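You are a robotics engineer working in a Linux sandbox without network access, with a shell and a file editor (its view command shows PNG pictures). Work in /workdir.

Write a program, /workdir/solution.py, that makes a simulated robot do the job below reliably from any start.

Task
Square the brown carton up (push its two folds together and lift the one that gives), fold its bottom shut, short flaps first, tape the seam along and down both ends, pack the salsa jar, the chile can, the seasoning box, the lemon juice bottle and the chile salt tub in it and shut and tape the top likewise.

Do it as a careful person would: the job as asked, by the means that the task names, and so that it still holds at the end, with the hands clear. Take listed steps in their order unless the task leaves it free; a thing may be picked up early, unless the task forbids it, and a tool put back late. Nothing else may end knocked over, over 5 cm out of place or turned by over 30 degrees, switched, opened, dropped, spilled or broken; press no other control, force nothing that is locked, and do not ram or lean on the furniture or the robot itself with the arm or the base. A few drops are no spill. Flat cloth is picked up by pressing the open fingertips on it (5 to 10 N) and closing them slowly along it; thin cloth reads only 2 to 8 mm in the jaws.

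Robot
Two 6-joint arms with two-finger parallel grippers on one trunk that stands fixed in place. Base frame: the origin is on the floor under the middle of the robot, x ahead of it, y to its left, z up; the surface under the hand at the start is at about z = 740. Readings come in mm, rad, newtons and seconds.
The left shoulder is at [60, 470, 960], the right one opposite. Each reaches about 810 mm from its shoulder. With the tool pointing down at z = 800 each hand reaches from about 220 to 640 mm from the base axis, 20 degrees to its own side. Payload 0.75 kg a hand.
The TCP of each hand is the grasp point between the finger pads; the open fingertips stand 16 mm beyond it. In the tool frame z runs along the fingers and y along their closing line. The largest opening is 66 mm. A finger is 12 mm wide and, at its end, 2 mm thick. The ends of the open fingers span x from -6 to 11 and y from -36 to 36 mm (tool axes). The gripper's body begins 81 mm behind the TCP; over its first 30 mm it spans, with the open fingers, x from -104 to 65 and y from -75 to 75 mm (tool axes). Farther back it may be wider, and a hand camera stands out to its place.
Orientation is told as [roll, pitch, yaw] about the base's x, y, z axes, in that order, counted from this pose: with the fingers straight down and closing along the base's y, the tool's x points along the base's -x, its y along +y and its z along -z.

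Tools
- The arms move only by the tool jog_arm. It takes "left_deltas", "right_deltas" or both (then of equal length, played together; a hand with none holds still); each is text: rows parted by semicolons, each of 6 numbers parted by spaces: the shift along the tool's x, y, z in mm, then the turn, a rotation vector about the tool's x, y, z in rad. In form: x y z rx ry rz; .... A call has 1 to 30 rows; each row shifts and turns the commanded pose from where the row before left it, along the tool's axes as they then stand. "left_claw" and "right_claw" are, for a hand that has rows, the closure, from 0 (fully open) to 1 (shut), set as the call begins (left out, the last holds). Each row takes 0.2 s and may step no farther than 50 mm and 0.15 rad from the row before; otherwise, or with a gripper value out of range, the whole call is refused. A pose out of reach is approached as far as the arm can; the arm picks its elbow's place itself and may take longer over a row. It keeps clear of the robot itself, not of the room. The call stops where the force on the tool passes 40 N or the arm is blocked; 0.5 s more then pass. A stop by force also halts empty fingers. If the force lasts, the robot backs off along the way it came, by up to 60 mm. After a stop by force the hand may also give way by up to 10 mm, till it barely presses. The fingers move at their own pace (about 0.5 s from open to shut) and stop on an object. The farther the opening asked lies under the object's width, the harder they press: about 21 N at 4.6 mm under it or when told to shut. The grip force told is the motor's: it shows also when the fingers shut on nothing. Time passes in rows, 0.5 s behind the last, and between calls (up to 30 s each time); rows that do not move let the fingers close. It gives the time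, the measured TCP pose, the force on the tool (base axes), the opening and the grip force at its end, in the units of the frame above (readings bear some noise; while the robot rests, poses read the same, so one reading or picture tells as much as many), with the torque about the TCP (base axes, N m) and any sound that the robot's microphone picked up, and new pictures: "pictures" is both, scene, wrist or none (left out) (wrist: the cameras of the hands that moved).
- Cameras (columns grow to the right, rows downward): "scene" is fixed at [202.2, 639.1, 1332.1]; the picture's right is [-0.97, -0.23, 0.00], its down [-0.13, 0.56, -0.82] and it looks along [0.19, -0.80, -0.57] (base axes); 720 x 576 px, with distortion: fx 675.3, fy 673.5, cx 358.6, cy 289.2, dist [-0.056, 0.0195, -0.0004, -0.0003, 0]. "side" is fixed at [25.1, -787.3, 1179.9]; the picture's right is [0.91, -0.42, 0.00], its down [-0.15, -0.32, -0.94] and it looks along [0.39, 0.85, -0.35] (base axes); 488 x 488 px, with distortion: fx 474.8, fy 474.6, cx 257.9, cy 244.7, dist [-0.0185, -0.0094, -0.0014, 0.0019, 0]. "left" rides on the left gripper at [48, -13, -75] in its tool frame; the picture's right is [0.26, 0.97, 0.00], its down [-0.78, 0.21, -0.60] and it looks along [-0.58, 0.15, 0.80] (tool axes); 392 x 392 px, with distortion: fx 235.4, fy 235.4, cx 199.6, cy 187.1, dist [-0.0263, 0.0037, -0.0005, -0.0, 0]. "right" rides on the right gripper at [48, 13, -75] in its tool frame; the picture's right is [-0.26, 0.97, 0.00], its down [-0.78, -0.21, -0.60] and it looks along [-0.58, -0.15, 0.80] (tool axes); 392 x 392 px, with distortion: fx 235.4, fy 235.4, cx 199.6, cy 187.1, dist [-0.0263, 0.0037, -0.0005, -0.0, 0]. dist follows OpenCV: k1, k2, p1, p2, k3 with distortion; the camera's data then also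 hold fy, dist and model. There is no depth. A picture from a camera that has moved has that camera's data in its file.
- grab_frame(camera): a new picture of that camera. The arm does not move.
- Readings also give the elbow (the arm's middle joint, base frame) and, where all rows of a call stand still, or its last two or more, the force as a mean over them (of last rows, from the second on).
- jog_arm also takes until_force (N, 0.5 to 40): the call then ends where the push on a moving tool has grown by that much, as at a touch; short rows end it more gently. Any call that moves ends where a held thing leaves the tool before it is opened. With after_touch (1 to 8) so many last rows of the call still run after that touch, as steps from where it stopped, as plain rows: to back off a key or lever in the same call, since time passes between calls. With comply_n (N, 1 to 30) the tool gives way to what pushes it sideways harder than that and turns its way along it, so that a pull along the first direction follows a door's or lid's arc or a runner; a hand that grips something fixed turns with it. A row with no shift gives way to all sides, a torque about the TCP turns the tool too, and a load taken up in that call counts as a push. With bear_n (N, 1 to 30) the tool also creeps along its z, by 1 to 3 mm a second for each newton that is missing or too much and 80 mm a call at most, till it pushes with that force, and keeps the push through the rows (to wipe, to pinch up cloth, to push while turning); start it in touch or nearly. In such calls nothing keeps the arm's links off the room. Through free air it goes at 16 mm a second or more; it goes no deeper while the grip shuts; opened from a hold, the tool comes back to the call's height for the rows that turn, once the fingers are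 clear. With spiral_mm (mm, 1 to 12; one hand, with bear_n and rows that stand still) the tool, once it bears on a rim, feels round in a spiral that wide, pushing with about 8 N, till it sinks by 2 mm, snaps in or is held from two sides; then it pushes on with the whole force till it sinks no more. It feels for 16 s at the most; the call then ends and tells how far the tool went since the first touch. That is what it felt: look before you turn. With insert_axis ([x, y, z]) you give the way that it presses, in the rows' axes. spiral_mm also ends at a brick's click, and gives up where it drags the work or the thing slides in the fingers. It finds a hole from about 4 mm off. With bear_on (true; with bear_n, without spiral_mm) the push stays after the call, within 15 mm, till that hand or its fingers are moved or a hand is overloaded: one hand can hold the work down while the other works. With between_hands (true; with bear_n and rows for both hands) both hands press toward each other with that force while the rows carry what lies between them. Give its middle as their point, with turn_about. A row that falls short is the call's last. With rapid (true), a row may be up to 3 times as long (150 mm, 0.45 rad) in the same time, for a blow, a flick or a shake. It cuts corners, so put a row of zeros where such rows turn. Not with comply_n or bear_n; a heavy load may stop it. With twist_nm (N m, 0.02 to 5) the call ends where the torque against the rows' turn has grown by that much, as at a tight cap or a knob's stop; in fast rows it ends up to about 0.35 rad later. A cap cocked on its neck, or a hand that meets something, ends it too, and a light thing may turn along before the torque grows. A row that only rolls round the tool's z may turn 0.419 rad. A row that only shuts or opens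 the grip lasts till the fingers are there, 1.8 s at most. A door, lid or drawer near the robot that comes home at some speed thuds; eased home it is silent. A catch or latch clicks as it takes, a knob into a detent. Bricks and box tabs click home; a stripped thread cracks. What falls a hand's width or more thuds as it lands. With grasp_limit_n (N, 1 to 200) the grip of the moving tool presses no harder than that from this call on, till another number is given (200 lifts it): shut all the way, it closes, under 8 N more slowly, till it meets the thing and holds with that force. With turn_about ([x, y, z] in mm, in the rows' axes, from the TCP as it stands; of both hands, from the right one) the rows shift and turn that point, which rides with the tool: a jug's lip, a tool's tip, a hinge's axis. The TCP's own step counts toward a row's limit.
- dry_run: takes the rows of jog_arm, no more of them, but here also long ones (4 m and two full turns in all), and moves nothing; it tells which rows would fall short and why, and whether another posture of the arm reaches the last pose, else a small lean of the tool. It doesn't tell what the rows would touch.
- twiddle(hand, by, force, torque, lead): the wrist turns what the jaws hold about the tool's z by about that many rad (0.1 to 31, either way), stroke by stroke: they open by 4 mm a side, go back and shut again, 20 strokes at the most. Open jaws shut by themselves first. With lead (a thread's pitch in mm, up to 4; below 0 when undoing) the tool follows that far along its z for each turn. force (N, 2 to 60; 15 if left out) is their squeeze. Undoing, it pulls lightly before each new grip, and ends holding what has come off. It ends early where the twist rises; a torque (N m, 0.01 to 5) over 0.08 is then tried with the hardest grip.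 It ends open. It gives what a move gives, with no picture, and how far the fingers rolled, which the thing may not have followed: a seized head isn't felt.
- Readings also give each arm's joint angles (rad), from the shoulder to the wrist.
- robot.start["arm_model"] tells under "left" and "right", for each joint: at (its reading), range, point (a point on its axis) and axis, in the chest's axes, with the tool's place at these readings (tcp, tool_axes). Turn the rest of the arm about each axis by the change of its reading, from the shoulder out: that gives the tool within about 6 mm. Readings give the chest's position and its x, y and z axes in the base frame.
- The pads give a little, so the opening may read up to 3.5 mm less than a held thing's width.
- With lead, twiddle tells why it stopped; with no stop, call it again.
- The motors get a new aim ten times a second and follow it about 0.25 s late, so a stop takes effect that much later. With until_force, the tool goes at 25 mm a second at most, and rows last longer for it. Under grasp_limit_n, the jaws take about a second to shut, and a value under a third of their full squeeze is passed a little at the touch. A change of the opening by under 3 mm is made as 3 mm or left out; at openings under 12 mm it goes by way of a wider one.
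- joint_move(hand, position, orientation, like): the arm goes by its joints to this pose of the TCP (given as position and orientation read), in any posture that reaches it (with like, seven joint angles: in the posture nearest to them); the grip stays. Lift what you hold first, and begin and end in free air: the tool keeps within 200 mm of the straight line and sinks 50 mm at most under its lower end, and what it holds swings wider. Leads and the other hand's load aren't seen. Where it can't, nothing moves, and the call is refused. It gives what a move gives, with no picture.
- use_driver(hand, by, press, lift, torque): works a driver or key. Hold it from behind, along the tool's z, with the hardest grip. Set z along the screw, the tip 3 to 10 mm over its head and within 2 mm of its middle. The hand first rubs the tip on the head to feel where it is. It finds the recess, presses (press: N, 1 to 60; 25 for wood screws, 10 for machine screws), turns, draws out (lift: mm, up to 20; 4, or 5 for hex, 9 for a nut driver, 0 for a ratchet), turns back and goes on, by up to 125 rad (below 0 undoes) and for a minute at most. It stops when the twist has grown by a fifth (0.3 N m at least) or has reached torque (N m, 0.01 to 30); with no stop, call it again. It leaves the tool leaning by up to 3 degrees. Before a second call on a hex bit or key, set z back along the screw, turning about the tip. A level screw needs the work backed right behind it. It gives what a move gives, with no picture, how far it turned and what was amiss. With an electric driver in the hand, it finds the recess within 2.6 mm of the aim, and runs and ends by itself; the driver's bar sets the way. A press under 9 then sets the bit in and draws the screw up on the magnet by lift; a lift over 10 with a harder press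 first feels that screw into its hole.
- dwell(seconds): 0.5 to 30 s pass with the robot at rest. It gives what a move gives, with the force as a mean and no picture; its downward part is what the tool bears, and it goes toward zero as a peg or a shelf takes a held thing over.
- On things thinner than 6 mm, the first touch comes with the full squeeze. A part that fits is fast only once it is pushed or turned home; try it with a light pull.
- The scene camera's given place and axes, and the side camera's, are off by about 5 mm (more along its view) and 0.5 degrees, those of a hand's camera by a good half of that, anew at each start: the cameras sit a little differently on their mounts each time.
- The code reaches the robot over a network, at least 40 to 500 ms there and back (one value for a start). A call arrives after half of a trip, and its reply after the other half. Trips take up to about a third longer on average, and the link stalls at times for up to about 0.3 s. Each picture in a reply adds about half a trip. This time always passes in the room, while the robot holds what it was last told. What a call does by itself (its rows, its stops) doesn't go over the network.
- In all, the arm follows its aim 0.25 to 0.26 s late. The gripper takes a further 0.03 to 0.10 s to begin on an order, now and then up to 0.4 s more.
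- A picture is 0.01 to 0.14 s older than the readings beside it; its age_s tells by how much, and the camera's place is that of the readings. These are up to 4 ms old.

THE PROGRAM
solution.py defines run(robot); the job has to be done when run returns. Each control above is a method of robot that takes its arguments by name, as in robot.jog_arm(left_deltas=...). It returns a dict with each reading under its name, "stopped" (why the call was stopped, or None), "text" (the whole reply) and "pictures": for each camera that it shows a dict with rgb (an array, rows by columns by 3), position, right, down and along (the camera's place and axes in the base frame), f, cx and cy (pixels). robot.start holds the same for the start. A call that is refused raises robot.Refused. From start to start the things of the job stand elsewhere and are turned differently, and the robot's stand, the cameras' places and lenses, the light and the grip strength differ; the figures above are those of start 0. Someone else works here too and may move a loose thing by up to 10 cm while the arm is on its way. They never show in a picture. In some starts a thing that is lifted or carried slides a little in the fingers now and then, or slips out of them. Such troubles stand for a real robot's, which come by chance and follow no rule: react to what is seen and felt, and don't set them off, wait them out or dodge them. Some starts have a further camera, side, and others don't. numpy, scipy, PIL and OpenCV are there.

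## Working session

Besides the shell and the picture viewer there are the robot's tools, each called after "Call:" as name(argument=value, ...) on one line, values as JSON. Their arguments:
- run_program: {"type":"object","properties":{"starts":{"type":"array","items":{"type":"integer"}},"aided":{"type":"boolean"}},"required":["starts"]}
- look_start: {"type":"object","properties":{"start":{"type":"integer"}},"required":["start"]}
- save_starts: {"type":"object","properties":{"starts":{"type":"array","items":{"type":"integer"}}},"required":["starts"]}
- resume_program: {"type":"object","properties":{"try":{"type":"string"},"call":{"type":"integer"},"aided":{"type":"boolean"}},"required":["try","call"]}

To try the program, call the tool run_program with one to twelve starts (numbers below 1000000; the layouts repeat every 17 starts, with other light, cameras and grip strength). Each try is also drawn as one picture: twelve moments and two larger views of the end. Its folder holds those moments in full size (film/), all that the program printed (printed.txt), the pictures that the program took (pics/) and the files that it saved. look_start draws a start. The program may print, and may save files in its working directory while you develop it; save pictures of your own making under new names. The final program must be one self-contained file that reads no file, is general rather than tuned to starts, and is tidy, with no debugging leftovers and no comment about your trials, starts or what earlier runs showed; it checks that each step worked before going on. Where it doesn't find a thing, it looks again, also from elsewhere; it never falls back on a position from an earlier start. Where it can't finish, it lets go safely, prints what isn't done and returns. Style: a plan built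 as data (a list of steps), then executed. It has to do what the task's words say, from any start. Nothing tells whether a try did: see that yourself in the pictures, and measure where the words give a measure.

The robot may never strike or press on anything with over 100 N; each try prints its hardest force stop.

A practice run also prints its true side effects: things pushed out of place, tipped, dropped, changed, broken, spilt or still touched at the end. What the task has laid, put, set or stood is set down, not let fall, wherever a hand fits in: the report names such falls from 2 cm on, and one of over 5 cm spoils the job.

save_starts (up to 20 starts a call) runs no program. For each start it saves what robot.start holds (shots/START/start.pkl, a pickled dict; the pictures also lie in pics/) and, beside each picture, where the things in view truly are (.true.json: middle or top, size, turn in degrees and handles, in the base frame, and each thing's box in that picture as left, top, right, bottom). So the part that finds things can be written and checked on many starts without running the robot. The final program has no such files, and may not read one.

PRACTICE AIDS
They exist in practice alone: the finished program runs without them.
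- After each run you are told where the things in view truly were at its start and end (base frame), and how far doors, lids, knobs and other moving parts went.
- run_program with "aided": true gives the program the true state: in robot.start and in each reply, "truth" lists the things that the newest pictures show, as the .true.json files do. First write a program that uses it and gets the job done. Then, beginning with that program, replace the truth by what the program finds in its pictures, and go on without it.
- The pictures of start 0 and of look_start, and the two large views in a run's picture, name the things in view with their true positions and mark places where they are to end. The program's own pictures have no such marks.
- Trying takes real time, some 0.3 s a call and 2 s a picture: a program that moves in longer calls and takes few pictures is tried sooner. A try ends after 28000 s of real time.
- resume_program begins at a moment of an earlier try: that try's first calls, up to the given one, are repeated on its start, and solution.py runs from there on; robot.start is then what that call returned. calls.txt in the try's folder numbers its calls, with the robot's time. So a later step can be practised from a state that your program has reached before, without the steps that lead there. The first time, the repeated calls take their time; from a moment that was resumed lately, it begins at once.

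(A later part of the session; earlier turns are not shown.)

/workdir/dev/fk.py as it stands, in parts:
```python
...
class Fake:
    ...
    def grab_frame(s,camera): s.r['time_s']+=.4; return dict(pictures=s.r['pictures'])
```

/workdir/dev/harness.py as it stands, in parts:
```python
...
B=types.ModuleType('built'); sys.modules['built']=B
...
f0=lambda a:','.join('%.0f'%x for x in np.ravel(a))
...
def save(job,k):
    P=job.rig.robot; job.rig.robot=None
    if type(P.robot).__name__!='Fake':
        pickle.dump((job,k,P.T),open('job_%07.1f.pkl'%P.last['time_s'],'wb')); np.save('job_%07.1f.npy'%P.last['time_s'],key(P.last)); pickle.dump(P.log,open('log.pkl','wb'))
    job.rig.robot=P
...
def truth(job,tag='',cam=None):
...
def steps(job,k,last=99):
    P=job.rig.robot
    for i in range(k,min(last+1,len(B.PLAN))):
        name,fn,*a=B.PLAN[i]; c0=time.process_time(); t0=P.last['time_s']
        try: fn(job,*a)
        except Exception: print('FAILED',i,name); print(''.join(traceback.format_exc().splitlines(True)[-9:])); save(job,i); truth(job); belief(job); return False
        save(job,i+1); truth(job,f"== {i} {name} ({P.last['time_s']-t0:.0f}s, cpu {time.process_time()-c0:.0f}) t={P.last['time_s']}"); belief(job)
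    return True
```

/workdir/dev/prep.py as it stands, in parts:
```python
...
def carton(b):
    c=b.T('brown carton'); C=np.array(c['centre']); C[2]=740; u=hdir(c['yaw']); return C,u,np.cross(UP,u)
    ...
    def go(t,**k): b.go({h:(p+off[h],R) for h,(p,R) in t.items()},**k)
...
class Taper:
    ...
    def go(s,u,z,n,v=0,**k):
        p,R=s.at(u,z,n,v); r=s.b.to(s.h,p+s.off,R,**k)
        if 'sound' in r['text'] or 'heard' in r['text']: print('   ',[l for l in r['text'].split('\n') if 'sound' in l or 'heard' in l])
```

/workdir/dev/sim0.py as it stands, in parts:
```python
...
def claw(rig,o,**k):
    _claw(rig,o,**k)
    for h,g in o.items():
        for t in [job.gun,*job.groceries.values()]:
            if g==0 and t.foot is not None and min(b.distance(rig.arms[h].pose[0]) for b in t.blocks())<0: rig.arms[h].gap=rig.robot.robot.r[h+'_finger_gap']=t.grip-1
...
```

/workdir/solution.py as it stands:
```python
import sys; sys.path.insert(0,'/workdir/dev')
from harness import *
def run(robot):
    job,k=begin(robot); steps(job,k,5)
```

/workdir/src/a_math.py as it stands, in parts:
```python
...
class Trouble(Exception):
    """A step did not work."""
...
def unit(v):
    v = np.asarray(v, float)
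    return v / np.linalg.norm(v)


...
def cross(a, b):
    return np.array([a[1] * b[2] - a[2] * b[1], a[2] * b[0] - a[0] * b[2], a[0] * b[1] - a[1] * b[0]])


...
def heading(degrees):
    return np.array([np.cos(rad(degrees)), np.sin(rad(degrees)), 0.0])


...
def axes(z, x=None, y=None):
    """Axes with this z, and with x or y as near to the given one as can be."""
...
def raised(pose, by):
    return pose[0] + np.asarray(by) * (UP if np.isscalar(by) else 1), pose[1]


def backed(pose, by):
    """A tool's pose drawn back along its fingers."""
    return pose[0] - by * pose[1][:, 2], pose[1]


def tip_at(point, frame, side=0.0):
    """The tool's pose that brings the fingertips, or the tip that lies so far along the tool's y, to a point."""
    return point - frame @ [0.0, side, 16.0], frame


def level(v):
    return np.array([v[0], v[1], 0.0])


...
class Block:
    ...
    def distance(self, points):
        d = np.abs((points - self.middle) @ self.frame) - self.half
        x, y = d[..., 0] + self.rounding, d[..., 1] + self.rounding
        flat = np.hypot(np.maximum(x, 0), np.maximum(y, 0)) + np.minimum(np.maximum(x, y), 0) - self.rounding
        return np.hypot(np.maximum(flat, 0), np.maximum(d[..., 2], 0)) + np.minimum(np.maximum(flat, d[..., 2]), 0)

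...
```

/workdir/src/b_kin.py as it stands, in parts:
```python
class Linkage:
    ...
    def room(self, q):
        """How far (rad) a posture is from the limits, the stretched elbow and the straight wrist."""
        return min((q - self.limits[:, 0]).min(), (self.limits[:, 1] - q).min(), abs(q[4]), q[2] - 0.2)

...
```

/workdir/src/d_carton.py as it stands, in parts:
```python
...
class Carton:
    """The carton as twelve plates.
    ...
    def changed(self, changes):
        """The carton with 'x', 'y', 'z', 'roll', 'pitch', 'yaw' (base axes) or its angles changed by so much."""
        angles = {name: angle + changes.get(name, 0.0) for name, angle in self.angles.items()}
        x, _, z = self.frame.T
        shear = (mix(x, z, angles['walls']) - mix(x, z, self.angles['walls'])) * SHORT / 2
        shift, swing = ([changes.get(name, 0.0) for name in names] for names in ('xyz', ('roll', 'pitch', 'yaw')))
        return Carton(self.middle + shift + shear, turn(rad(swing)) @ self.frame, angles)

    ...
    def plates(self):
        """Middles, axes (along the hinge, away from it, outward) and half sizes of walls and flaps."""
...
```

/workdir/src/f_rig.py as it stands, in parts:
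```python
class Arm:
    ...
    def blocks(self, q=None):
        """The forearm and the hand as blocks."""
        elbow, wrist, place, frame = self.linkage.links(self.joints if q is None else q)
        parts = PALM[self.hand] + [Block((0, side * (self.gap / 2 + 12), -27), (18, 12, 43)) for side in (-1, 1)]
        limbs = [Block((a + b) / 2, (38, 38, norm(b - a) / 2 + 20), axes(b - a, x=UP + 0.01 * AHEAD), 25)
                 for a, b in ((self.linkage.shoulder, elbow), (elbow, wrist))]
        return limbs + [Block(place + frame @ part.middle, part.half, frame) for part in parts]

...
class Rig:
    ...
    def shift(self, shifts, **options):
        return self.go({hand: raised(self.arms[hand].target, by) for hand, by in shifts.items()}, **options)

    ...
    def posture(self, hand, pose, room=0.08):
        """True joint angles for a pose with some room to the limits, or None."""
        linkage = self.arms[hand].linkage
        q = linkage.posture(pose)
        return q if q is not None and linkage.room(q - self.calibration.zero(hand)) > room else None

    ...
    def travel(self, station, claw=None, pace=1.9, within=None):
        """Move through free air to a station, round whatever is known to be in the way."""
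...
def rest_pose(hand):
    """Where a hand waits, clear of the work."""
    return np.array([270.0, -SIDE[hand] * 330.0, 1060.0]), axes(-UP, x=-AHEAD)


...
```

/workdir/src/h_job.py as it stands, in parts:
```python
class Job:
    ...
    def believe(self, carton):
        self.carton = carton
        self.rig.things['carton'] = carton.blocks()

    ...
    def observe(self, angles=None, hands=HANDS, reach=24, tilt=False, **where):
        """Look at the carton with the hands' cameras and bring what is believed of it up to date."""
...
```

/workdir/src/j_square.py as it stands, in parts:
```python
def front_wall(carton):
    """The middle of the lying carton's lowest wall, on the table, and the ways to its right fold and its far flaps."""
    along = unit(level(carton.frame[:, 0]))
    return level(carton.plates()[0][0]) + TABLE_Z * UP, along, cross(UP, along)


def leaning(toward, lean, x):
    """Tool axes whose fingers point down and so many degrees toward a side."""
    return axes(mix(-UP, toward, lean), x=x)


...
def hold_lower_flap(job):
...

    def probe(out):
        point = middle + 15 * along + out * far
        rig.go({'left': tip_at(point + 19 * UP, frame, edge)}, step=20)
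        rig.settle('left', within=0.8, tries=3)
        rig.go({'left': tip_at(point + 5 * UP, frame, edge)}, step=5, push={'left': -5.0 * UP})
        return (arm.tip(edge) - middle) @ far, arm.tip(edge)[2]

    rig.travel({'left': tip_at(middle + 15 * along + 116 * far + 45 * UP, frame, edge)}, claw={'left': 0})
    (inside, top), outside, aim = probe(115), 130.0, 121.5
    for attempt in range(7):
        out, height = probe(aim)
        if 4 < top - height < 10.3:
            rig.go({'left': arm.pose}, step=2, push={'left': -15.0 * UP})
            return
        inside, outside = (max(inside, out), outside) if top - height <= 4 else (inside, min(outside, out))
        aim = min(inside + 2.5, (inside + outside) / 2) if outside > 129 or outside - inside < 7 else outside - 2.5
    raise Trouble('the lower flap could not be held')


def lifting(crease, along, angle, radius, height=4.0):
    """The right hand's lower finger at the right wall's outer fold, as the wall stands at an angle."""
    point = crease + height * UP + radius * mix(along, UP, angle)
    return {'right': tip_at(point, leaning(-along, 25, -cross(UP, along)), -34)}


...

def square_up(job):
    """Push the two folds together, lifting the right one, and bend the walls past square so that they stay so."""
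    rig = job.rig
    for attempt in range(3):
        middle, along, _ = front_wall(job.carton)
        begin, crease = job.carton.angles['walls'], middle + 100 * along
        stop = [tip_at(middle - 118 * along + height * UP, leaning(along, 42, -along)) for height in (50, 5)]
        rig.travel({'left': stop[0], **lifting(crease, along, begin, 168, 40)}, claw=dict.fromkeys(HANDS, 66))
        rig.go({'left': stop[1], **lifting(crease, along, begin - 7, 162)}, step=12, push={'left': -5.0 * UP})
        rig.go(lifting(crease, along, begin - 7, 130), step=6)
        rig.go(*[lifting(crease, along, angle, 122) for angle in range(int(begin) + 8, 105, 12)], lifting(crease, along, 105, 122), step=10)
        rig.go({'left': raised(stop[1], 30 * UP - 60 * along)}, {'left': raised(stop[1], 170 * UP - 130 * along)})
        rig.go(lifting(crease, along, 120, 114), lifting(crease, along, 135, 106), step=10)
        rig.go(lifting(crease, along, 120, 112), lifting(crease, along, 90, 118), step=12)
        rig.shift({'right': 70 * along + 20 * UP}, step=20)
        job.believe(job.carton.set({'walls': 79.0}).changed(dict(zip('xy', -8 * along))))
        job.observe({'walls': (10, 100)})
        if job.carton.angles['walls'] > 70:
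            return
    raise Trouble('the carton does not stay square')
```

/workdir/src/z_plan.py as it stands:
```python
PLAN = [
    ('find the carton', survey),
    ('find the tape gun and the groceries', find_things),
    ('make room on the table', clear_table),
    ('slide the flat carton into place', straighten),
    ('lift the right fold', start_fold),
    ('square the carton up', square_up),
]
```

View /tmp/m.png

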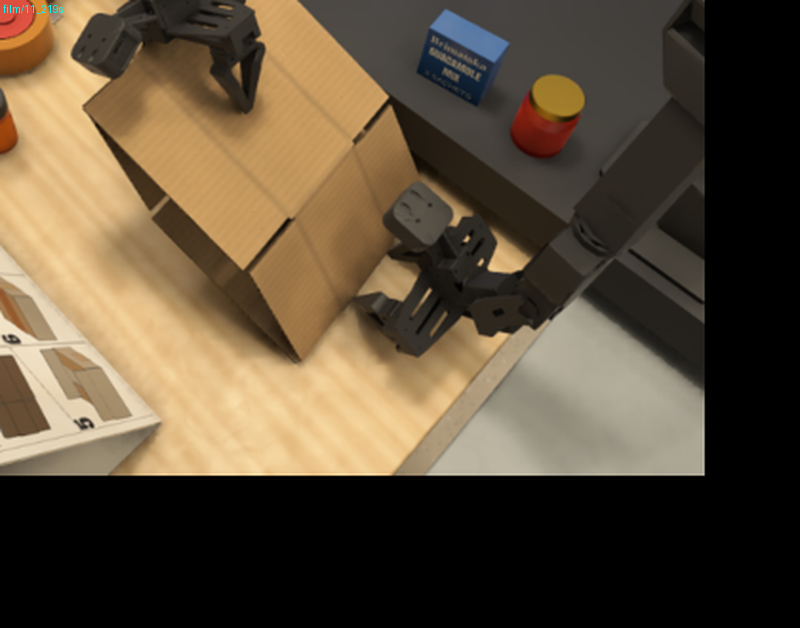

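```bash
cd /workdir; python3 - <<'E'
s=open('src/j_square.py').read()
a=s.index("    def probe(out):"); b=s.index("def lifting(")
s=s[:a]+'''    def probe(out):
        """Where the fingertips come down, as a distance from the wall's middle and a height."""
        point = middle + 12 * along + out * far
        rig.go({'left': tip_at(point + 22 * UP, frame, edge)}, step=10)
        rig.go({'left': tip_at(point + 5 * UP, frame, edge)}, step=5, push={'left': -5.0 * UP})
        return (arm.tip(edge) - middle) @ far, arm.tip(edge)[2]

    rig.travel({'left': tip_at(middle + 12 * along + 106 * far + 45 * UP, frame, edge)}, claw={'left': 0})
    (inside, top), outside, aim = probe(110), 135.0, 121.5
    astray = np.clip(inside - 110, -3, 3)
    for attempt in range(9):
        out, height = probe(aim - astray)
        astray += 0.7 * (out - aim)
        if 4 < top - height < 10:
            rig.go({'left': arm.pose}, step=2, push={'left': -15.0 * UP})
            return
        inside, outside = (max(inside, out), outside) if top - height <= 4 else (inside, min(outside, out))
        aim = np.clip((inside + outside) / 2, min(outside - 3, 121.5), max(inside + 3, 121.5))
    raise Trouble('the lower flap could not be held')


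'''+s[b:]
a=s.index("def square_up(job):")
s=s[:a]+'''def pushing(crease, along, angle, off=0.0):
    """The right hand's shut fingers against the right wall, just under its outer fold, as it stands at an angle."""
    if angle <= 90:
        point = crease + SHORT * mix(along, UP, angle) - 6 * along - (9 + angle / 10) * UP
    else:
        point = crease + 4 * UP + 118 * mix(along, UP, angle + 1)
    return {'right': tip_at(point + off * along, leaning(-along, 22, -cross(UP, along)))}


def square_up(job):
    """Push the two folds together, lifting the right one, and bend the walls past square so that they stay so."""
    rig = job.rig
    for attempt in range(3):
        middle, along, _ = front_wall(job.carton)
        begin, crease = max(job.carton.angles['walls'], 10.0), middle + 105 * along
        stop = [tip_at(middle - 120 * along + height * UP, leaning(along, 42, -along)) for height in (50, 5)]
        rig.travel({'left': stop[0], 'right': raised(pushing(crease, along, begin, 34)['right'], 40.0)}, claw={'left': 66, 'right': 0})
        rig.go({'left': stop[1], **pushing(crease, along, begin, 30)}, step=12, push={'left': -6.0 * UP})
        crease = crease + ((job.arms['left'].tip() - middle) @ along + 109) * along
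        rig.go(pushing(crease, along, begin), step=6)
        rig.go(*[pushing(crease, along, angle) for angle in [*np.arange(begin + 8, 88, 10), 90, 104]], step=10)
        rig.go({'left': raised(stop[1], 30 * UP - 60 * along)}, {'left': raised(stop[1], 170 * UP - 130 * along)})
        rig.go(*[pushing(crease, along, angle) for angle in (115, 125, 136)], step=9)
        rig.go(*[pushing(crease, along, angle, 8) for angle in (122, 106, 91)], pushing(crease, along, 91, 85), step=14)
        job.believe(job.carton.set({'walls': 79.0}).changed(dict(zip('xy', -8 * along))))
        job.observe({'walls': (10, 100)})
        if job.carton.angles['walls'] > 70:
            return
    raise Trouble('the carton does not stay square')
'''
open('src/j_square.py','w').write(s)
E
timeout 100 python3 dev/sim0.py 5 0 7 | cut -c1-150; sed -n 49,67p dev/prep.py; cat dev/exp_shorts.py dev/exp_longs.py; grep -n "^11[3-7] " runs/075_start7/calls.txt | cut -c1-100;  grep -n "^11[0-2] " runs/075_start0/calls.txt | cut -c1-100
```

```text
0 True 32s 0s 68s 15s 19s 23s cpu 4 ['105,295', '105,190', '15,190', '-75,190']
7 True 31s 0s 73s 13s 20s 24s cpu 4 ['105,295', '105,190', '15,190', '105,-190']
    go(at(M2-6*UP,psi0+dpsi,-sq),step=6); st('down',True)
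    go(at(M2-6*UP,psi0+dpsi,35),step=6); st('open',True)
def stand_up(b,h,M2,u2,st,gam=25,p0=22,roll=1):
    C,u,v=carton(b); s=1 if h=='right' else -1
    bw=b.T('brown carton back wall'); P=np.array(bw['centre'])-93*v
    def R(phi,u):
        v=np.cross(UP,u); f=v*np.cos(rad(phi))-UP*np.sin(rad(phi)); n=UP*np.cos(rad(phi))+v*np.sin(rad(phi))
        return frame(f*np.cos(rad(gam))-s*u*np.sin(rad(gam)),y=roll*n)
    R0_=R(p0,u); v2=np.cross(UP,u2); P2=M2+93*UP+72*v2
    top=np.r_[P2[:2],1025]; A=P+90*v+90*UP; B=(A+top)/2; B[2]=1025
    path=[tipat(P-70*R0_[:,2]+40*UP,R0_),tipat(P-60*R0_[:,2],R0_),tipat(P,R0_),tipat(A,R0_),tipat(B,R(55,u2)),tipat(top,R(90,u2)),tipat(P2,R(90,u2))]
    b.enter(h,path,0); b.to(h,*path[1]); b.to(h,*path[2],step=15); b.settle(h,*path[2],tol=3,n=2); st('at',True)
    b.claw(h,1); st('pinched',True)
    for k in(3,4,5): b.to(h,*path[k],step=15,turn=0.08); st(f'p{k}',True)
    b.to(h,*path[6],step=8); st('down',True)
S={'left':-1,'right':1}
def standing(b):
    g=lambda n:np.array(b.T('brown carton'+n)['centre'])
    M=(g('')+g(' back wall'))/2; M[2]=0; u=hdir(b.T('brown carton')['yaw']); u=u*np.sign(-u[1]); return M,u,np.cross(UP,u)
import sys; sys.path.insert(0,'/workdir/dev')
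from prep import *
def run(robot):
    b=Dev(robot)
    st=lambda n,s=False: brief(b,n,s)
    st('s'); M,u,v=standing(b)
    def at(i,z,lean,gap=66):
        o={}
        for h,s in S.items():
            R=frame(-s*u*np.sin(rad(lean))-UP*np.cos(rad(lean)),x=-v)
            sy=np.sign(R[:,1]@(-s*u))
            o[h]=tipat(M+s*u*(105-i)+z*UP,R,(0,sy*(gap/2+1),16))
        return o
    b.by('right',(0,0,40))
    b.fly(at(-25,1040,35),{'left':0,'right':0}); b.go(at(-25,972,35),step=15); st('a',True)
    for k,(i,z,l) in enumerate([(5,968,35),(25,962,32),(42,945,28),(48,917,25),(46,897,25),(42,882,25)]):
        b.go(at(i,z,l),step=8); st(f'f{k}',k>2)
    for g in(54,42,30,18):
        b.go(at(42-(66-g)*0.9,882-(66-g)*0.2,25,g),{h:1-g/66 for h in S},step=3); st(f'g{g}',g==18)
    b.go(at(42,882,25),{h:0 for h in S},step=6); b.go(at(46,917,25),step=8); st('r0'); b.go(at(46,1000,25),step=10); st('r1',True)
import sys; sys.path.insert(0,'/workdir/dev')
from prep import *
def run(robot):
    b=Dev(robot)
    st=lambda n,s=False: brief(b,n,s)
    st('s'); M,u,v=standing(b); L=55
    def at(h,phi,back=0,r=54):
        s=S[h]; rho=UP*np.cos(rad(phi))-s*v*np.sin(rad(phi))
        R=frame(-s*u*np.sin(rad(L))-rho*np.cos(rad(L)),x=-rho)
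        return tipat(M+s*v*71+918*UP+r*rho+s*74*u-back*R[:,2],R)
    b.go({h:(b.cmd[h][0]+60*UP+S[h]*60*u,None) for h in S},{h:0 for h in S})
    for h in S: b.enter(h,[at(h,0,90),at(h,0),at(h,35),at(h,55),at(h,55,70)])
    b.go({h:at(h,0) for h in S},step=15)
    b.go({h:at(h,0) for h in S},{h:1 for h in S}); b.go({h:at(h,0) for h in S})
    for phi in(20,40,54): b.go({h:at(h,phi) for h in S},step=8,turn=0.08)
    st('f',True)
    def press(h,phi,r=46):
        s=S[h]; rho=UP*np.cos(rad(phi))-s*v*np.sin(rad(phi)); n=UP*np.sin(rad(phi))+s*v*np.cos(rad(phi))
        return tipat(M+s*v*71+918*UP+r*rho+7*n+s*35*u,frame(-s*u*np.sin(rad(35))-UP*np.cos(rad(35)),x=-v))
    for h in S:
        b.go({h:at(h,35)},step=8); b.jog({h:[at(h,35)]*2},{h:0.6}); b.to(h,*at(h,30,80),step=12); st('r'+h); M,u,v=standing(b)
        p,R=press(h,-5,55); b.fly({h:(p+60*UP,R)},{h:1}); b.to(h,p,step=15)
        for phi in(25,45,65,85,108): b.to(h,*press(h,phi),step=6); st(f'{h}{phi}',phi in(45,108))
    b.go({h:(b.cmd[h][0]+90*UP+S[h]*20*v,None) for h in S},step=10); st('up',True)
    b.by('right',(0,-150,40))
    RH=frame(u*np.sin(rad(35))-UP*np.cos(rad(35)),x=u); M,u,v=standing(b)
    H=M-75*u
    b.fly({'left':tipat(H+1000*UP,RH)},{'left':0}); b.to('left',*tipat(H+945*UP,RH),step=10); st('h0',True)
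    b.to('left',*tipat(H+902*UP,RH),step=6); st('h2',True)
113:113 201.7 s jog_arm
114:114 203.0 s jog_arm
115:115 204.9 s jog_arm
116:116 205.2 s grab_frame
117:117 205.8 s grab_frame
110:110 165.7 s jog_arm
111:111 167.6 s jog_arm
112:112 167.8 s grab_frame
```

```bash
cd /workdir; cat > src/k_fold.py <<'E'
def standing(carton):
    """The middle of a standing carton, and the ways along its seam to the right and across it to the far side."""
    along = unit(level(carton.frame[:, 0]))
    along = along * -np.sign(along[1])
    return carton.middle, along, cross(UP, along)


def upper_flap(carton, toward):
    """The name of the flap at the upper end of the wall that faces some way."""
    wall = WALLS[int(np.argmax(carton.plates()[1][:4, :, 2] @ toward))]
    return f"{wall} {'top' if carton.frame[2, 1] > 0 else 'bottom'}"


def upper_flaps(carton, way):
    return [upper_flap(carton, side * way) for side in (-1, 1)]


def stand_up(job):
    """Take the lying carton by its upper bottom flap and stand it on its top flaps."""
    rig, arm = job.rig, job.arms['right']
    for attempt in range(3):
        _, along, far = front_wall(job.carton)
        pinch, walls = job.carton.plates()[0][2] - 93 * far, job.carton.angles['walls']
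        goal = Carton(level(job.bench) + (TABLE_Z + 123.5) * UP, axes(AHEAD, x=heading(-90)), job.carton.angles)
        end = goal.plates()[0][2] + 93 * UP

        def frame(pitch, along):
            far = cross(UP, along)
            return axes(mix(mix(far, -UP, pitch), -along, 25), y=-mix(UP, far, pitch))

        first, last = frame(25, along), frame(90, heading(-90))
        lifted, top = pinch + 90 * far + 90 * UP, level(end) + 1025 * UP
        rig.travel({'left': rest_pose('left'), 'right': backed(tip_at(pinch, first), 62)}, claw={'right': 66}, within=3)
        rig.go({'right': tip_at(pinch, first)}, step=15)
        rig.claw({'right': 0}, rows=2)
        if arm.gap > 1.0:
            rig.go({'right': tip_at(lifted, first)}, {'right': tip_at(level(lifted + top) / 2 + 1025 * UP, frame(55, heading(-90)))},
                   {'right': tip_at(top, last)}, {'right': tip_at(end + 14 * UP, last)}, step=16, swing=0.08)
            rig.go({'right': tip_at(end - 2 * UP, last)}, step=5)
            job.believe(goal)
        rig.claw({'right': 50})
        rig.go({'right': backed(arm.target, 65)}, step=20)
        job.observe({'walls': (walls - 15, walls + 15)})
        if job.carton.frame[2, 1] < -0.9:
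            return
    raise Trouble('the carton could not be stood up')


def tucking(carton, inward, height, lean, gap=66.0):
    """Both hands' inner fingertips, so far inside the short walls and so high over the short flaps' hinges."""
    middle, along, far = standing(carton)
    station = {}
    for hand, side in SIDE.items():
        frame = leaning(-side * along, lean, -far)
        point = middle + side * (105 - inward) * along + (49 + height) * UP
        station[hand] = tip_at(point, frame, np.sign(frame[:, 1] @ along) * -side * (gap / 2 + 1))
    return station


def fold_short_flaps(job):
    """Push the short flaps into the empty carton and crease them against their walls, so that they stay shut."""
    rig = job.rig
    for attempt in range(3):
        carton = job.carton
        flaps = upper_flaps(carton, standing(carton)[1])
        way = [(-25, 60, 35), (5, 56, 35), (25, 50, 32), (42, 33, 28), (48, 5, 25), (46, -15, 25), (42, -30, 25)]
        rig.travel(tucking(carton, -25, 105, 35), claw=dict.fromkeys(HANDS, 66), within=4)
        rig.go(*[tucking(carton, *point) for point in way], step=10)
        for gap in (54, 42, 30, 20):
            rig.go(tucking(carton, 42 - 0.9 * (66 - gap), -30 - 0.2 * (66 - gap), 25, gap), step=6, claw=dict.fromkeys(HANDS, gap))
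        rig.go(tucking(carton, 42, -30, 25), step=8, claw=dict.fromkeys(HANDS, 66))
        rig.go(tucking(carton, 46, 5, 25), tucking(carton, 46, 100, 25), step=14)
        job.believe(carton.changed({'walls': 89 - carton.angles['walls'], **dict(zip('xy', (carton.angles['walls'] - 89) * -1.2 * carton.frame[:2, 0]))})
                    .set(dict.fromkeys(flaps, 94.0)))
        job.observe({'walls': (75, 100), **dict.fromkeys(flaps, (20, 120))})
        if min(job.carton.angles[flap] for flap in flaps) > 78:
            return
    raise Trouble('the short flaps do not stay down')


def on_long_flap(carton, hand, angle, radius, off=0.0):
    """A point on the long flap that a hand works on (the right one has the far flap), and the way along that flap."""
    middle, _, far = standing(carton)
    out = SIDE[hand] * far
    away = mix(UP, -out, angle)
    return middle + 53 * UP + 71.5 * out + radius * away + off * mix(out, UP, angle), away


def pinching(carton, hand, angle, back=0.0):
    """A hand's grip on the corner of its long flap."""
    (point, away), side = on_long_flap(carton, hand, angle, 54), SIDE[hand] * standing(carton)[1]
    return backed(tip_at(point + 74 * side, axes(mix(-away, -side, 55), x=-away)), back)


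def creasing(carton, hand, angle, radius=46):
    """A hand's shut fingertips on the outside of its long flap."""
    _, along, far = standing(carton)
    point = on_long_flap(carton, hand, angle, radius, 7)[0] + 35 * SIDE[hand] * along
    return tip_at(point, leaning(-SIDE[hand] * along, 35, -far))


def fold_long_flaps(job):
    """Roll the long flaps inward by their corners, then press each one down, so that both stay half shut."""
    rig = job.rig
    for attempt in range(3):
        carton = job.carton
        flaps = dict(zip(HANDS, upper_flaps(carton, standing(carton)[2])))
        begin = {hand: min(carton.angles[flaps[hand]], 50) for hand in HANDS}
        rig.travel({hand: pinching(carton, hand, begin[hand], 65) for hand in HANDS}, claw=dict.fromkeys(HANDS, 50), within=3)
        rig.go({hand: pinching(carton, hand, begin[hand]) for hand in HANDS}, step=16)
        rig.claw(dict.fromkeys(HANDS, 0), rows=2)
        rig.go(*[{hand: pinching(carton, hand, begin[hand] + (54 - begin[hand]) * k) for hand in HANDS} for k in (0.35, 0.7, 1)], step=8, swing=0.08)
        for hand in HANDS:
            rig.go({hand: pinching(carton, hand, 35)}, step=8)
            rig.claw({hand: 26})
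            rig.go({hand: pinching(carton, hand, 30, 70)}, step=16)
            job.believe(job.carton.set({flaps[hand]: 28.0}))
            rig.travel({hand: raised(creasing(carton, hand, -5, 55), 45.0)}, claw={hand: 0})
            rig.go({hand: creasing(carton, hand, -5, 55)}, step=16)
            rig.go(*[{hand: creasing(carton, hand, angle)} for angle in (25, 45, 65, 85, 100)], step=7)
        rig.shift({hand: 90 * UP + 20 * SIDE[hand] * standing(carton)[2] for hand in HANDS}, step=14)
        job.believe(carton.set(dict.fromkeys(flaps.values(), 50.0)))
        job.observe(dict.fromkeys(flaps.values(), (0, 85)))
        if min(job.carton.angles[flap] for flap in flaps.values()) > 40:
            return
    raise Trouble('the long flaps do not stay folded')


def holding(carton, at, height, across=0.0):
    """The left hand's open fingertips on either side of the seam."""
    middle, along, far = standing(carton)
    return tip_at(middle + at * along + across * far + (56 + height) * UP, leaning(along, 35, along))


def hold_shut(job):
    """Press both long flaps down with the left hand, which stays there."""
    rig, carton = job.rig, job.carton
    rig.travel({'left': holding(carton, -72, 75)}, claw={'left': 66}, within=2.5)
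    rig.go({'left': holding(carton, -72, 30)}, step=12)
    rig.go({'left': holding(carton, -72, 4)}, step=6, push={'left': -16.0 * UP})
    job.believe(carton.set(dict.fromkeys(upper_flaps(carton, standing(carton)[2]), 90.0)))
E
python3 - <<'E'
def sub(f,a,b):
    s=open(f).read(); assert a in s,(f,a); open(f,'w').write(s.replace(a,b))
sub('src/z_plan.py',"square_up),\n","square_up),\n    ('stand the carton bottom up', stand_up),\n    ('fold the short bottom flaps', fold_short_flaps),\n    ('fold the long bottom flaps', fold_long_flaps),\n    ('hold the bottom shut', hold_shut),\n")
s=open('src/k_fold.py').read().replace("level(job.bench)","BENCH")
open('src/k_fold.py','w').write("BENCH = np.array([305.0, -40.0, 0.0])\n\n\n"+s)
sub('dev/sim0.py',"        for t in [job.gun","        if g==0 and min(b.distance(rig.arms[h].tip()) for b in job.carton.blocks())<1: rig.arms[h].gap=rig.robot.robot.r[h+'_finger_gap']=3\n        for t in [job.gun")
E
timeout 200 python3 dev/sim0.py 9 0 7 | cut -c1-170
```

```text
0 False 32s 0s 68s 15s 19s 23s 19s 18s cpu 5 ['105,295', '105,190', '15,190', '-75,190']
FAILED 8 fold the long bottom flaps
  File "/workdir/src/k_fold.py", line 115, in fold_long_flaps
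    rig.go(*[{hand: pinching(carton, hand, begin[hand] + (54 - begin[hand]) * k) for hand in HANDS} for k in (0.35, 0.7, 1)], step=8, swing=0.08)
  File "/workdir/src/f_rig.py", line 169, in go
    require(all(paths.values()), 'a pose is out of reach')
  File "/workdir/src/a_math.py", line 117, in require
    raise Trouble(trouble)
built.Trouble: a pose is out of reach
 t=200 
7 False 31s 0s 73s 13s 20s 24s 19s 18s cpu 4 ['105,295', '105,190', '15,190', '105,-190']
FAILED 8 fold the long bottom flaps
  File "/workdir/src/k_fold.py", line 115, in fold_long_flaps
    rig.go(*[{hand: pinching(carton, hand, begin[hand] + (54 - begin[hand]) * k) for hand in HANDS} for k in (0.35, 0.7, 1)], step=8, swing=0.08)
  File "/workdir/src/f_rig.py", line 169, in go
    require(all(paths.values()), 'a pose is out of reach')
  File "/workdir/src/a_math.py", line 117, in require
    raise Trouble(trouble)
built.Trouble: a pose is out of reach
 t=203 
```

```bash
cd /workdir; cat > /tmp/t1.py <<'E'
exec(open('/workdir/dev/fk.py').read())
job,k=begin(Fake(7)); rig=job.rig
for bx,by in((305,-40),(305,-15),(305,10),(290,-15)):
  c=Carton([bx,by,863.5],axes(AHEAD,x=heading(-90)),{'walls':90})
  for h in HANDS:
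    L=rig.arms[h].linkage; o=[]
    for a,b in((0,65),(0,0),(25,0),(54,0),(30,70)):
        q=L.posture(B.pinching(c,h,a,b)); o.append('-' if q is None else '%.2f(%s)'%(L.room(q),f0(np.degrees(q[1:]))))
    print(bx,by,h,*o)
E
timeout 60 python3 /tmp/t1.py
```

```text
305 -40 left 0.61(-11,128,66,35,-87) 0.49(0,123,77,28,-97) 0.87(10,114,75,50,-80) 0.80(24,105,80,70,-66) 1.10(5,114,69,63,-75)
305 -40 right 1.03(2,113,63,59,-100) 0.88(9,112,68,50,-103) 0.54(0,127,90,31,-141) 0.34(1,141,156,35,136) 0.60(-14,136,83,34,-140)
305 -15 left 0.67(-15,131,66,38,-90) 0.52(-3,127,78,30,-99) 0.91(7,118,75,52,-83) 0.84(22,109,79,72,-68) 1.06(3,117,69,65,-77)
305 -15 right 0.98(3,111,63,56,-98) 0.84(11,109,68,48,-101) 0.49(3,124,91,28,-140) 0.24(4,137,161,33,133) 0.53(-11,133,85,30,-139)
305 10 left 0.73(-18,134,66,42,-91) 0.56(-7,131,78,32,-101) 0.95(4,122,74,54,-85) 0.88(20,112,78,74,-70) 1.01(1,120,67,68,-79)
305 10 right 0.93(5,108,63,53,-95) 0.80(13,105,68,46,-98) 0.44(6,120,91,25,-138) 0.15(7,133,166,31,130) 0.47(-8,131,87,27,-139)
290 -15 left 0.63(-17,133,66,36,-88) 0.49(-5,129,79,28,-99) 0.88(5,120,76,51,-83) 0.87(20,112,80,71,-70) 1.01(1,120,69,64,-77)
290 -15 right 0.96(1,114,64,55,-98) 0.81(9,112,69,47,-101) 0.46(1,126,93,27,-141) 0.16(3,139,166,33,130) 0.50(-13,136,86,29,-139)
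```

```bash
cd /workdir; sed -i 's/axes(mix(-away, -side, 55), x=-away)), back)/axes(mix(-away, -side, 55), x=SIDE[hand] * away)), back)/' src/k_fold.py; timeout 200 python3 dev/sim0.py 9 0 7 | cut -c1-170; sed -i 's/steps(job,k,5)/steps(job,k,9)/' solution.py; python3 - <<'E'
def sub(f,a,b):
    s=open(f).read(); assert a in s,(f,a); open(f,'w').write(s.replace(a,b))
sub('/workdir/dev/harness.py',"        save(job,i+1); truth(job,","        P.grab_frame(camera='scene'); save(job,i+1); truth(job,")
sub('/workdir/dev/harness.py',"print(''.join(traceback.format_exc().splitlines(True)[-9:])); save(job,i); truth(job)","print(''.join(l[:150].strip()+' / ' for l in traceback.format_exc().splitlines()[3:] if '^^' not in l and '~~' not in l and 'a_math' not in l).replace('File \"/workdir/src/','')); save(job,i); truth(job,'','scene')")
E
```

```text
0 True 32s 0s 68s 15s 19s 23s 19s 18s 36s 6s cpu 5 ['105,295', '105,190', '15,190', '-75,190']
7 True 31s 0s 73s 13s 20s 24s 19s 18s 36s 6s cpu 4 ['105,295', '105,190', '15,190', '105,-190']
```

Call:
resume_program(try="075_start7", call=115, aided=true)

```text
start 7: the program ran to its end; ended at 239 s after 16 calls; force stops 0; side effects: kit salsa is still touched; kit chiles is still touched; kit mix is still touched; kit juice is still touched; picture: runs/076_start7/film.png
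truly, at the start (base frame, mm): brown carton middle [315.0, 75.0, 742.0], turned -90.0 degrees; salsa jar middle [417.0, 287.0, 778.0], turned 28.0 degrees; brown carton inside top [268.0, 75.0, 813.0], turned -90.0 degrees; chile can middle [499.0, 32.0, 770.0], turned 83.0 degrees; seasoning box middle [526.0, 219.0, 779.0], turned 67.0 degrees; lemon juice bottle middle [474.0, -83.0, 782.0], turned -48.0 degrees; chile salt tub middle [490.0, -160.0, 781.0], turned -90.0 degrees; brown carton back wall middle [315.0, -65.0, 751.0], turned to 178.0 degrees (shut 90.0, open 0.0); brown carton back top flap middle [404.0, -65.0, 751.0], turned to 0.0 degrees (shut 90.0, open 0.0); brown carton back bottom flap middle [226.0, -65.0, 751.0], turned to 0.0 degrees (shut 90.0, open 0.0); red tape gun middle [356.0, -283.0, 769.0], turned 5.0 degrees; brown carton front top flap middle [404.0, 75.0, 742.0], turned to 0.0 degrees (shut 90.0, open 0.0); brown carton left wall middle [315.0, 110.0, 748.0], turned to 2.0 degrees (shut 90.0, open 0.0); brown carton left top flap middle [400.0, 110.0, 748.0], turned to 0.0 degrees (shut 90.0, open 0.0); brown carton front bottom flap middle [226.0, 75.0, 742.0], turned to 0.0 degrees (shut 90.0, open 0.0); brown carton left bottom flap middle [230.0, 110.0, 748.0], turned to 0.0 degrees (shut 90.0, open 0.0)
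truly, at the end (base frame, mm): brown carton middle [312.0, 306.0, 742.0], turned -88.0 degrees; salsa jar middle [111.0, 298.0, 871.0], turned -92.0 degrees; brown carton inside top [265.0, 304.0, 813.0], turned -88.0 degrees; chile can middle [26.0, -190.0, 863.0], turned 22.0 degrees; seasoning box middle [111.0, 191.0, 872.0], turned 97.0 degrees; lemon juice bottle middle [114.0, -189.0, 875.0], turned 102.0 degrees; chile salt tub middle [490.0, -160.0, 781.0], turned -90.0 degrees; brown carton back wall middle [315.0, 212.0, 849.0], turned to 132.1 degrees (shut 90.0, open 0.0); brown carton back top flap middle [404.0, 216.0, 849.0], turned to 0.0 degrees (shut 90.0, open 0.0); brown carton back bottom flap middle [227.0, 209.0, 849.0], turned to 0.0 degrees (shut 90.0, open 0.0); brown carton left wall middle [309.0, 365.0, 797.0], turned to 47.9 degrees (shut 90.0, open 0.0); brown carton left top flap middle [394.0, 368.0, 797.0], turned to 0.4 degrees (shut 90.0, open 0.0); brown carton left bottom flap middle [224.0, 362.0, 797.0], turned to 0.0 degrees (shut 90.0, open 0.0); brown carton right wall middle [318.0, 153.0, 794.0], turned to 47.9 degrees (shut 90.0, open 0.0); brown carton right top flap middle [403.0, 156.0, 794.0], turned to -0.0 degrees (shut 90.0, open 0.0); brown carton right bottom flap middle [233.0, 149.0, 794.0], turned to -0.0 degrees (shut 90.0, open 0.0)
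truly, parts that move: brown carton back wall turns from 90 (shut) to 0 (open) degrees: 178 at the start, 73.9 to 178 on the way, 132.1 at the end; brown carton back top flap turns from 90 (shut) to 0 (open) degrees: 0 at the start, 0 to 0 on the way, 0 at the end; brown carton back bottom flap turns from 90 (shut) to 0 (open) degrees: 0 at the start, 0 to 0 on the way, 0 at the end; brown carton front top flap turns from 90 (shut) to 0 (open) degrees: 0 at the start, -0.1 to 0.1 on the way, 0.1 at the end; brown carton left wall turns from 90 (shut) to 0 (open) degrees: 2 at the start, 2 to 106.1 on the way, 47.9 at the end; brown carton left top flap turns from 90 (shut) to 0 (open) degrees: 0 at the start, 0 to 0.6 on the way, 0.4 at the end; brown carton front bottom flap turns from 90 (shut) to 0 (open) degrees: 0 at the start, 0 to 0.1 on the way, 0.1 at the end; brown carton left bottom flap turns from 90 (shut) to 0 (open) degrees: 0 at the start, 0 to 0 on the way, 0 at the end
state 075_start7/job_00204.9.npy 0.0
FAILED 5 square the carton up
j_square.py", line 122, in square_up / job.observe({'walls': (10, 100)}) / h_job.py", line 67, in observe / raise Trouble('the carton is not where it should be') / built.Trouble: the carton is not where it should be / 
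 t=233 C 312,306,742 y-88 t0 a=48
   belief C 310,137,742 y-87 up [0. 0. 1.] a=79
```

```bash
cd /workdir; python3 - <<'E'
def sub(f,a,b):
    s=open(f).read(); assert a in s,(f,a); open(f,'w').write(s.replace(a,b))
f='/workdir/src/j_square.py'
sub(f,"point = crease + 4 * UP + 118 * mix(along, UP, angle + 1)","point = crease + 4 * UP + (122 - (angle - 90) / 2.5) * mix(along, UP, angle + 1)")
sub(f,"""for angle in [*np.arange(begin + 8, 88, 10), 90, 104]], step=10)
""","""for angle in [*np.arange(begin + 8, 88, 10), 90]], step=10)
        down = {'right': -9.0 * UP}
        rig.go(pushing(crease, along, 106), step=7, push={'left': -6.0 * UP, **down})
""")
sub(f,"for angle in (115, 125, 136)], step=9)","for angle in (115, 125, 136)], step=9, push=down)")
E
cat >> dev/harness.py <<'E'
def trace(job,hands='lr',cam='scene'):
    "truth after every Rig.go"
    go=B.Rig.go; job.watch=[h for h in HANDS if h[0] in hands]
    def g(s,*a,**k):
        r=go(s,*a,**k); truth(job,'  L%d'%[f.lineno for f in traceback.extract_stack() if 'f_rig' not in f.filename][-2],cam); return r
    B.Rig.go=g
E
cat > solution.py <<'E'
import sys; sys.path.insert(0,'/workdir/dev')
from harness import *
def run(robot):
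    job,k=begin(robot); trace(job,'r'); steps(job,k,9)
E
```

```text
(no output)
```

Call:
resume_program(try="075_start7", call=115, aided=true)

```text
start 7: the program ran to its end; ended at 243 s after 24 calls; force stops 0; side effects: kit salsa is still touched; kit chiles is still touched; kit mix is still touched; kit juice is still touched; picture: runs/077_start7/film.png
truly, at the start (base frame, mm): brown carton middle [315.0, 75.0, 742.0], turned -90.0 degrees; salsa jar middle [417.0, 287.0, 778.0], turned 28.0 degrees; brown carton inside top [268.0, 75.0, 813.0], turned -90.0 degrees; chile can middle [499.0, 32.0, 770.0], turned 83.0 degrees; seasoning box middle [526.0, 219.0, 779.0], turned 67.0 degrees; lemon juice bottle middle [474.0, -83.0, 782.0], turned -48.0 degrees; chile salt tub middle [490.0, -160.0, 781.0], turned -90.0 degrees; brown carton back wall middle [315.0, -65.0, 751.0], turned to 178.0 degrees (shut 90.0, open 0.0); brown carton back top flap middle [404.0, -65.0, 751.0], turned to 0.0 degrees (shut 90.0, open 0.0); brown carton back bottom flap middle [226.0, -65.0, 751.0], turned to 0.0 degrees (shut 90.0, open 0.0); red tape gun middle [356.0, -283.0, 769.0], turned 5.0 degrees; brown carton front top flap middle [404.0, 75.0, 742.0], turned to 0.0 degrees (shut 90.0, open 0.0); brown carton left wall middle [315.0, 110.0, 748.0], turned to 2.0 degrees (shut 90.0, open 0.0); brown carton left top flap middle [400.0, 110.0, 748.0], turned to 0.0 degrees (shut 90.0, open 0.0); brown carton front bottom flap middle [226.0, 75.0, 742.0], turned to 0.0 degrees (shut 90.0, open 0.0); brown carton left bottom flap middle [230.0, 110.0, 748.0], turned to 0.0 degrees (shut 90.0, open 0.0)
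truly, at the end (base frame, mm): brown carton middle [311.0, 273.0, 742.0], turned -88.0 degrees; salsa jar middle [111.0, 298.0, 871.0], turned -92.0 degrees; brown carton inside top [264.0, 271.0, 813.0], turned -88.0 degrees; chile can middle [26.0, -190.0, 863.0], turned 22.0 degrees; seasoning box middle [111.0, 191.0, 872.0], turned 97.0 degrees; lemon juice bottle middle [114.0, -189.0, 875.0], turned 102.0 degrees; chile salt tub middle [490.0, -160.0, 781.0], turned -90.0 degrees; brown carton back wall middle [315.0, 187.0, 855.0], turned to 128.3 degrees (shut 90.0, open 0.0); brown carton back top flap middle [404.0, 190.0, 855.0], turned to 0.0 degrees (shut 90.0, open 0.0); brown carton back bottom flap middle [226.0, 183.0, 855.0], turned to 0.0 degrees (shut 90.0, open 0.0); brown carton left wall middle [309.0, 336.0, 800.0], turned to 51.7 degrees (shut 90.0, open 0.0); brown carton left top flap middle [393.0, 340.0, 800.0], turned to 0.4 degrees (shut 90.0, open 0.0); brown carton left bottom flap middle [224.0, 332.0, 800.0], turned to 0.0 degrees (shut 90.0, open 0.0); brown carton right wall middle [318.0, 123.0, 797.0], turned to 51.7 degrees (shut 90.0, open 0.0); brown carton right bottom flap middle [233.0, 120.0, 797.0], turned to -0.0 degrees (shut 90.0, open 0.0); brown carton right top flap middle [403.0, 127.0, 797.0], turned to -0.0 degrees (shut 90.0, open 0.0)
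truly, parts that move: brown carton back wall turns from 90 (shut) to 0 (open) degrees: 178 at the start, 72 to 178 on the way, 128.3 at the end; brown carton back top flap turns from 90 (shut) to 0 (open) degrees: 0 at the start, 0 to 0 on the way, 0 at the end; brown carton back bottom flap turns from 90 (shut) to 0 (open) degrees: 0 at the start, 0 to 0 on the way, 0 at the end; brown carton front top flap turns from 90 (shut) to 0 (open) degrees: 0 at the start, -0.1 to 0 on the way, 0 at the end; brown carton left wall turns from 90 (shut) to 0 (open) degrees: 2 at the start, 2 to 108 on the way, 51.7 at the end; brown carton left top flap turns from 90 (shut) to 0 (open) degrees: 0 at the start, 0 to 0.4 on the way, 0.4 at the end; brown carton front bottom flap turns from 90 (shut) to 0 (open) degrees: 0 at the start, 0 to 0.1 on the way, 0.1 at the end; brown carton left bottom flap turns from 90 (shut) to 0 (open) degrees: 0 at the start, 0 to 0 on the way, 0 at the end
state 075_start7/job_00204.9.npy 0.0
  L114 t=210 C 317,134,742 y-86 t0 a=15 |r tip 323,-137,767 d3,2,-1 F-5,-5,4 g0
  L116 t=213 C 316,147,742 y-86 t0 a=14 |r tip 327,-98,767 d-4,6,-1 F-7,-9,3 g0
  L117 t=218 C 319,141,742 y-86 t0 a=93 |r tip 322,35,862 d-7,8,0 F-7,-14,1 g0
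  L119 t=221 C 319,139,742 y-86 t0 a=108 |r tip 319,57,836 d-5,13,18 F-7,-16,2 g0
  L120 t=224 C 312,225,742 y-87 t0 a=69 |r tip 315,60,837 d-1,10,18 F-7,-12,1 g0
  L121 t=227 C 311,273,742 y-88 t0 a=65 |r tip 312,101,795 d-1,11,20 F-9,-17,1 g0
  L122 t=232 C 311,273,742 y-88 t0 a=52 |r tip 321,-46,861 d-1,2,4 F8,10,-3 g0
FAILED 5 square the carton up
j_square.py", line 124, in square_up / job.observe({'walls': (10, 100)}) / h_job.py", line 67, in observe / raise Trouble('the carton is not where it should be') / built.Trouble: the carton is not where it should be / 
 t=238 C 311,273,742 y-88 t0 a=52 |r tip 308,-67,1082 d-2,-1,5 F3,4,-5 g66
   belief C 310,137,742 y-87 up [0. 0. 1.] a=79
```

```bash
cd /workdir; python3 - <<'E'
f='/workdir/src/j_square.py'
s=open(f).read()
a=s.index("def pushing("); b=s.index("def square_up")
s=s[:a]+'''def pushing(crease, along, angle, out=0.0, up=0.0):
    """The right hand's lower finger pushing under the outer fold; from square on, the upper one bears on the back wall."""
    way = np.array([(10, 124, 16), (20, 117, 37), (32, 105, 60), (45, 85, 81), (60, 56, 103), (75, 23, 116), (90, -6, 119),
                    (105, -35, 114), (120, -61, 100), (136, -81, 76)])
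    reach, height = (np.interp(angle, way[:, 0], way[:, k]) for k in (1, 2))
    return lifting(crease + out * along + up * UP, along, 0, reach, height)


'''+s[b:]
s=s.replace("""'right': raised(pushing(crease, along, begin, 34)['right'], 40.0)}, claw={'left': 66, 'right': 0})""","""**pushing(crease, along, begin, 42, 40)}, claw=dict.fromkeys(HANDS, 66))""")
s=s.replace("pushing(crease, along, begin, 30)","pushing(crease, along, begin, 38)")
s=s.replace("pushing(crease, along, angle, 8) for angle in (122, 106, 91)], pushing(crease, along, 91, 85)","pushing(crease, along, angle, 12, 12) for angle in (122, 106, 91)], pushing(crease, along, 91, 110, 20)")
open(f,'w').write(s)
E
```

```text
(no output)
```

Call:
resume_program(try="075_start7", call=115, aided=true)

```text
start 7: the program ran to its end; ended at 222 s after 9 calls; force stops 1, the hardest at 40 N; side effects: kit carton right is still touched; kit carton back is still touched; kit carton left is still touched; kit salsa is still touched; kit chiles is still touched; kit mix is still touched; picture: runs/078_start7/film.png
truly, at the start (base frame, mm): brown carton middle [315.0, 75.0, 742.0], turned -90.0 degrees; salsa jar middle [417.0, 287.0, 778.0], turned 28.0 degrees; brown carton inside top [268.0, 75.0, 813.0], turned -90.0 degrees; chile can middle [499.0, 32.0, 770.0], turned 83.0 degrees; seasoning box middle [526.0, 219.0, 779.0], turned 67.0 degrees; lemon juice bottle middle [474.0, -83.0, 782.0], turned -48.0 degrees; chile salt tub middle [490.0, -160.0, 781.0], turned -90.0 degrees; brown carton back wall middle [315.0, -65.0, 751.0], turned to 178.0 degrees (shut 90.0, open 0.0); brown carton back top flap middle [404.0, -65.0, 751.0], turned to 0.0 degrees (shut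 90.0, open 0.0); brown carton back bottom flap middle [226.0, -65.0, 751.0], turned to 0.0 degrees (shut 90.0, open 0.0); red tape gun middle [356.0, -283.0, 769.0], turned 5.0 degrees; brown carton front top flap middle [404.0, 75.0, 742.0], turned to 0.0 degrees (shut 90.0, open 0.0); brown carton left wall middle [315.0, 110.0, 748.0], turned to 2.0 degrees (shut 90.0, open 0.0); brown carton left top flap middle [400.0, 110.0, 748.0], turned to 0.0 degrees (shut 90.0, open 0.0); brown carton front bottom flap middle [226.0, 75.0, 742.0], turned to 0.0 degrees (shut 90.0, open 0.0); brown carton left bottom flap middle [230.0, 110.0, 748.0], turned to 0.0 degrees (shut 90.0, open 0.0)
truly, at the end (base frame, mm): brown carton middle [342.0, 157.0, 758.0], turned -80.0 degrees; salsa jar middle [110.0, 298.0, 871.0], turned -92.0 degrees; brown carton inside top [296.0, 160.0, 831.0], turned -80.0 degrees; chile can middle [26.0, -190.0, 863.0], turned 22.0 degrees; seasoning box middle [111.0, 191.0, 872.0], turned 97.0 degrees; lemon juice bottle middle [114.0, -189.0, 875.0], turned 102.0 degrees; chile salt tub middle [490.0, -160.0, 781.0], turned -90.0 degrees; brown carton left wall middle [329.0, 249.0, 814.0], turned to 70.8 degrees (shut 90.0, open 0.0); brown carton right wall middle [364.0, 41.0, 844.0], turned to 70.7 degrees (shut 90.0, open 0.0); brown carton back wall middle [350.0, 133.0, 900.0], turned to 109.3 degrees (shut 90.0, open 0.0); brown carton right top flap middle [448.0, 54.0, 842.0], turned to -0.0 degrees (shut 90.0, open 0.0); brown carton left bottom flap middle [245.0, 235.0, 816.0], turned to 0.0 degrees (shut 90.0, open 0.0); brown carton left top flap middle [412.0, 263.0, 812.0], turned to 0.4 degrees (shut 90.0, open 0.0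); brown carton right bottom flap middle [280.0, 27.0, 846.0], turned to -0.0 degrees (shut 90.0, open 0.0); brown carton back top flap middle [438.0, 147.0, 897.0], turned to 0.0 degrees (shut 90.0, open 0.0); brown carton back bottom flap middle [262.0, 118.0, 902.0], turned to 0.0 degrees (shut 90.0, open 0.0)
truly, parts that move: brown carton back wall turns from 90 (shut) to 0 (open) degrees: 178 at the start, 108 to 178 on the way, 109.3 at the end; brown carton back top flap turns from 90 (shut) to 0 (open) degrees: 0 at the start, 0 to 0 on the way, 0 at the end; brown carton back bottom flap turns from 90 (shut) to 0 (open) degrees: 0 at the start, 0 to 0 on the way, 0 at the end; brown carton front top flap turns from 90 (shut) to 0 (open) degrees: 0 at the start, -0.1 to 1.3 on the way, 1.3 at the end; brown carton left wall turns from 90 (shut) to 0 (open) degrees: 2 at the start, 2 to 72.1 on the way, 70.8 at the end; brown carton left top flap turns from 90 (shut) to 0 (open) degrees: 0 at the start, 0 to 0.4 on the way, 0.4 at the end; brown carton front bottom flap turns from 90 (shut) to 0 (open) degrees: 0 at the start, 0 to 0.1 on the way, 0.1 at the end; brown carton left bottom flap turns from 90 (shut) to 0 (open) degrees: 0 at the start, 0 to 0 on the way, 0 at the end
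state 075_start7/job_00204.9.npy 0.0
  L113 t=210 C 317,134,742 y-86 t0 a=15 |r tip 324,-104,785 d1,1,-4 F1,1,4 g66
  L115 t=213 C 317,147,742 y-86 t0 a=18 |r tip 328,-61,784 d-7,8,-3 F-7,-9,2 g66
  L116 t=219 C 331,148,758 y-81 t8 a=72 |r tip 349,53,890 d-35,20,-17 F-6,-27,14 g66
  STOP 221.0 stopped in row 4 (right hand): the force on the tool passed its limit at 40 N (the readings are from after the stop); the commanded pose is now the me
FAILED 5 square the carton up
j_square.py", line 118, in square_up / rig.go(pushing(crease, along, 106), step=7, push={'left': -6.0 * UP, **down}) / File "/workdir/dev/harness.py", line 69, in g / r=go(s,*a,**k); truth(job,'  L%d'%[f.lineno for f in traceback.extract_stack() if 'f_rig' not in f.filename][-2],cam); return r / f_rig.py", line 170, in go / return self.play(paths, **options) / f_rig.py", line 137, in play / require('until_force' in options, f'the arm was stopped: {stopped}') / raise Trouble(trouble) / built.Trouble: the arm was stopped: stopped in row 4 (right hand): the force on the tool passed its limit at 40 N (the readings are from after the sto / 
 t=221 C 342,157,758 y-80 t9 a=71 |r tip 363,59,891 d0,0,0 F8,8,3 g66
   belief C 310,129,742 y-87 up [0. 0. 1.] a=15
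```

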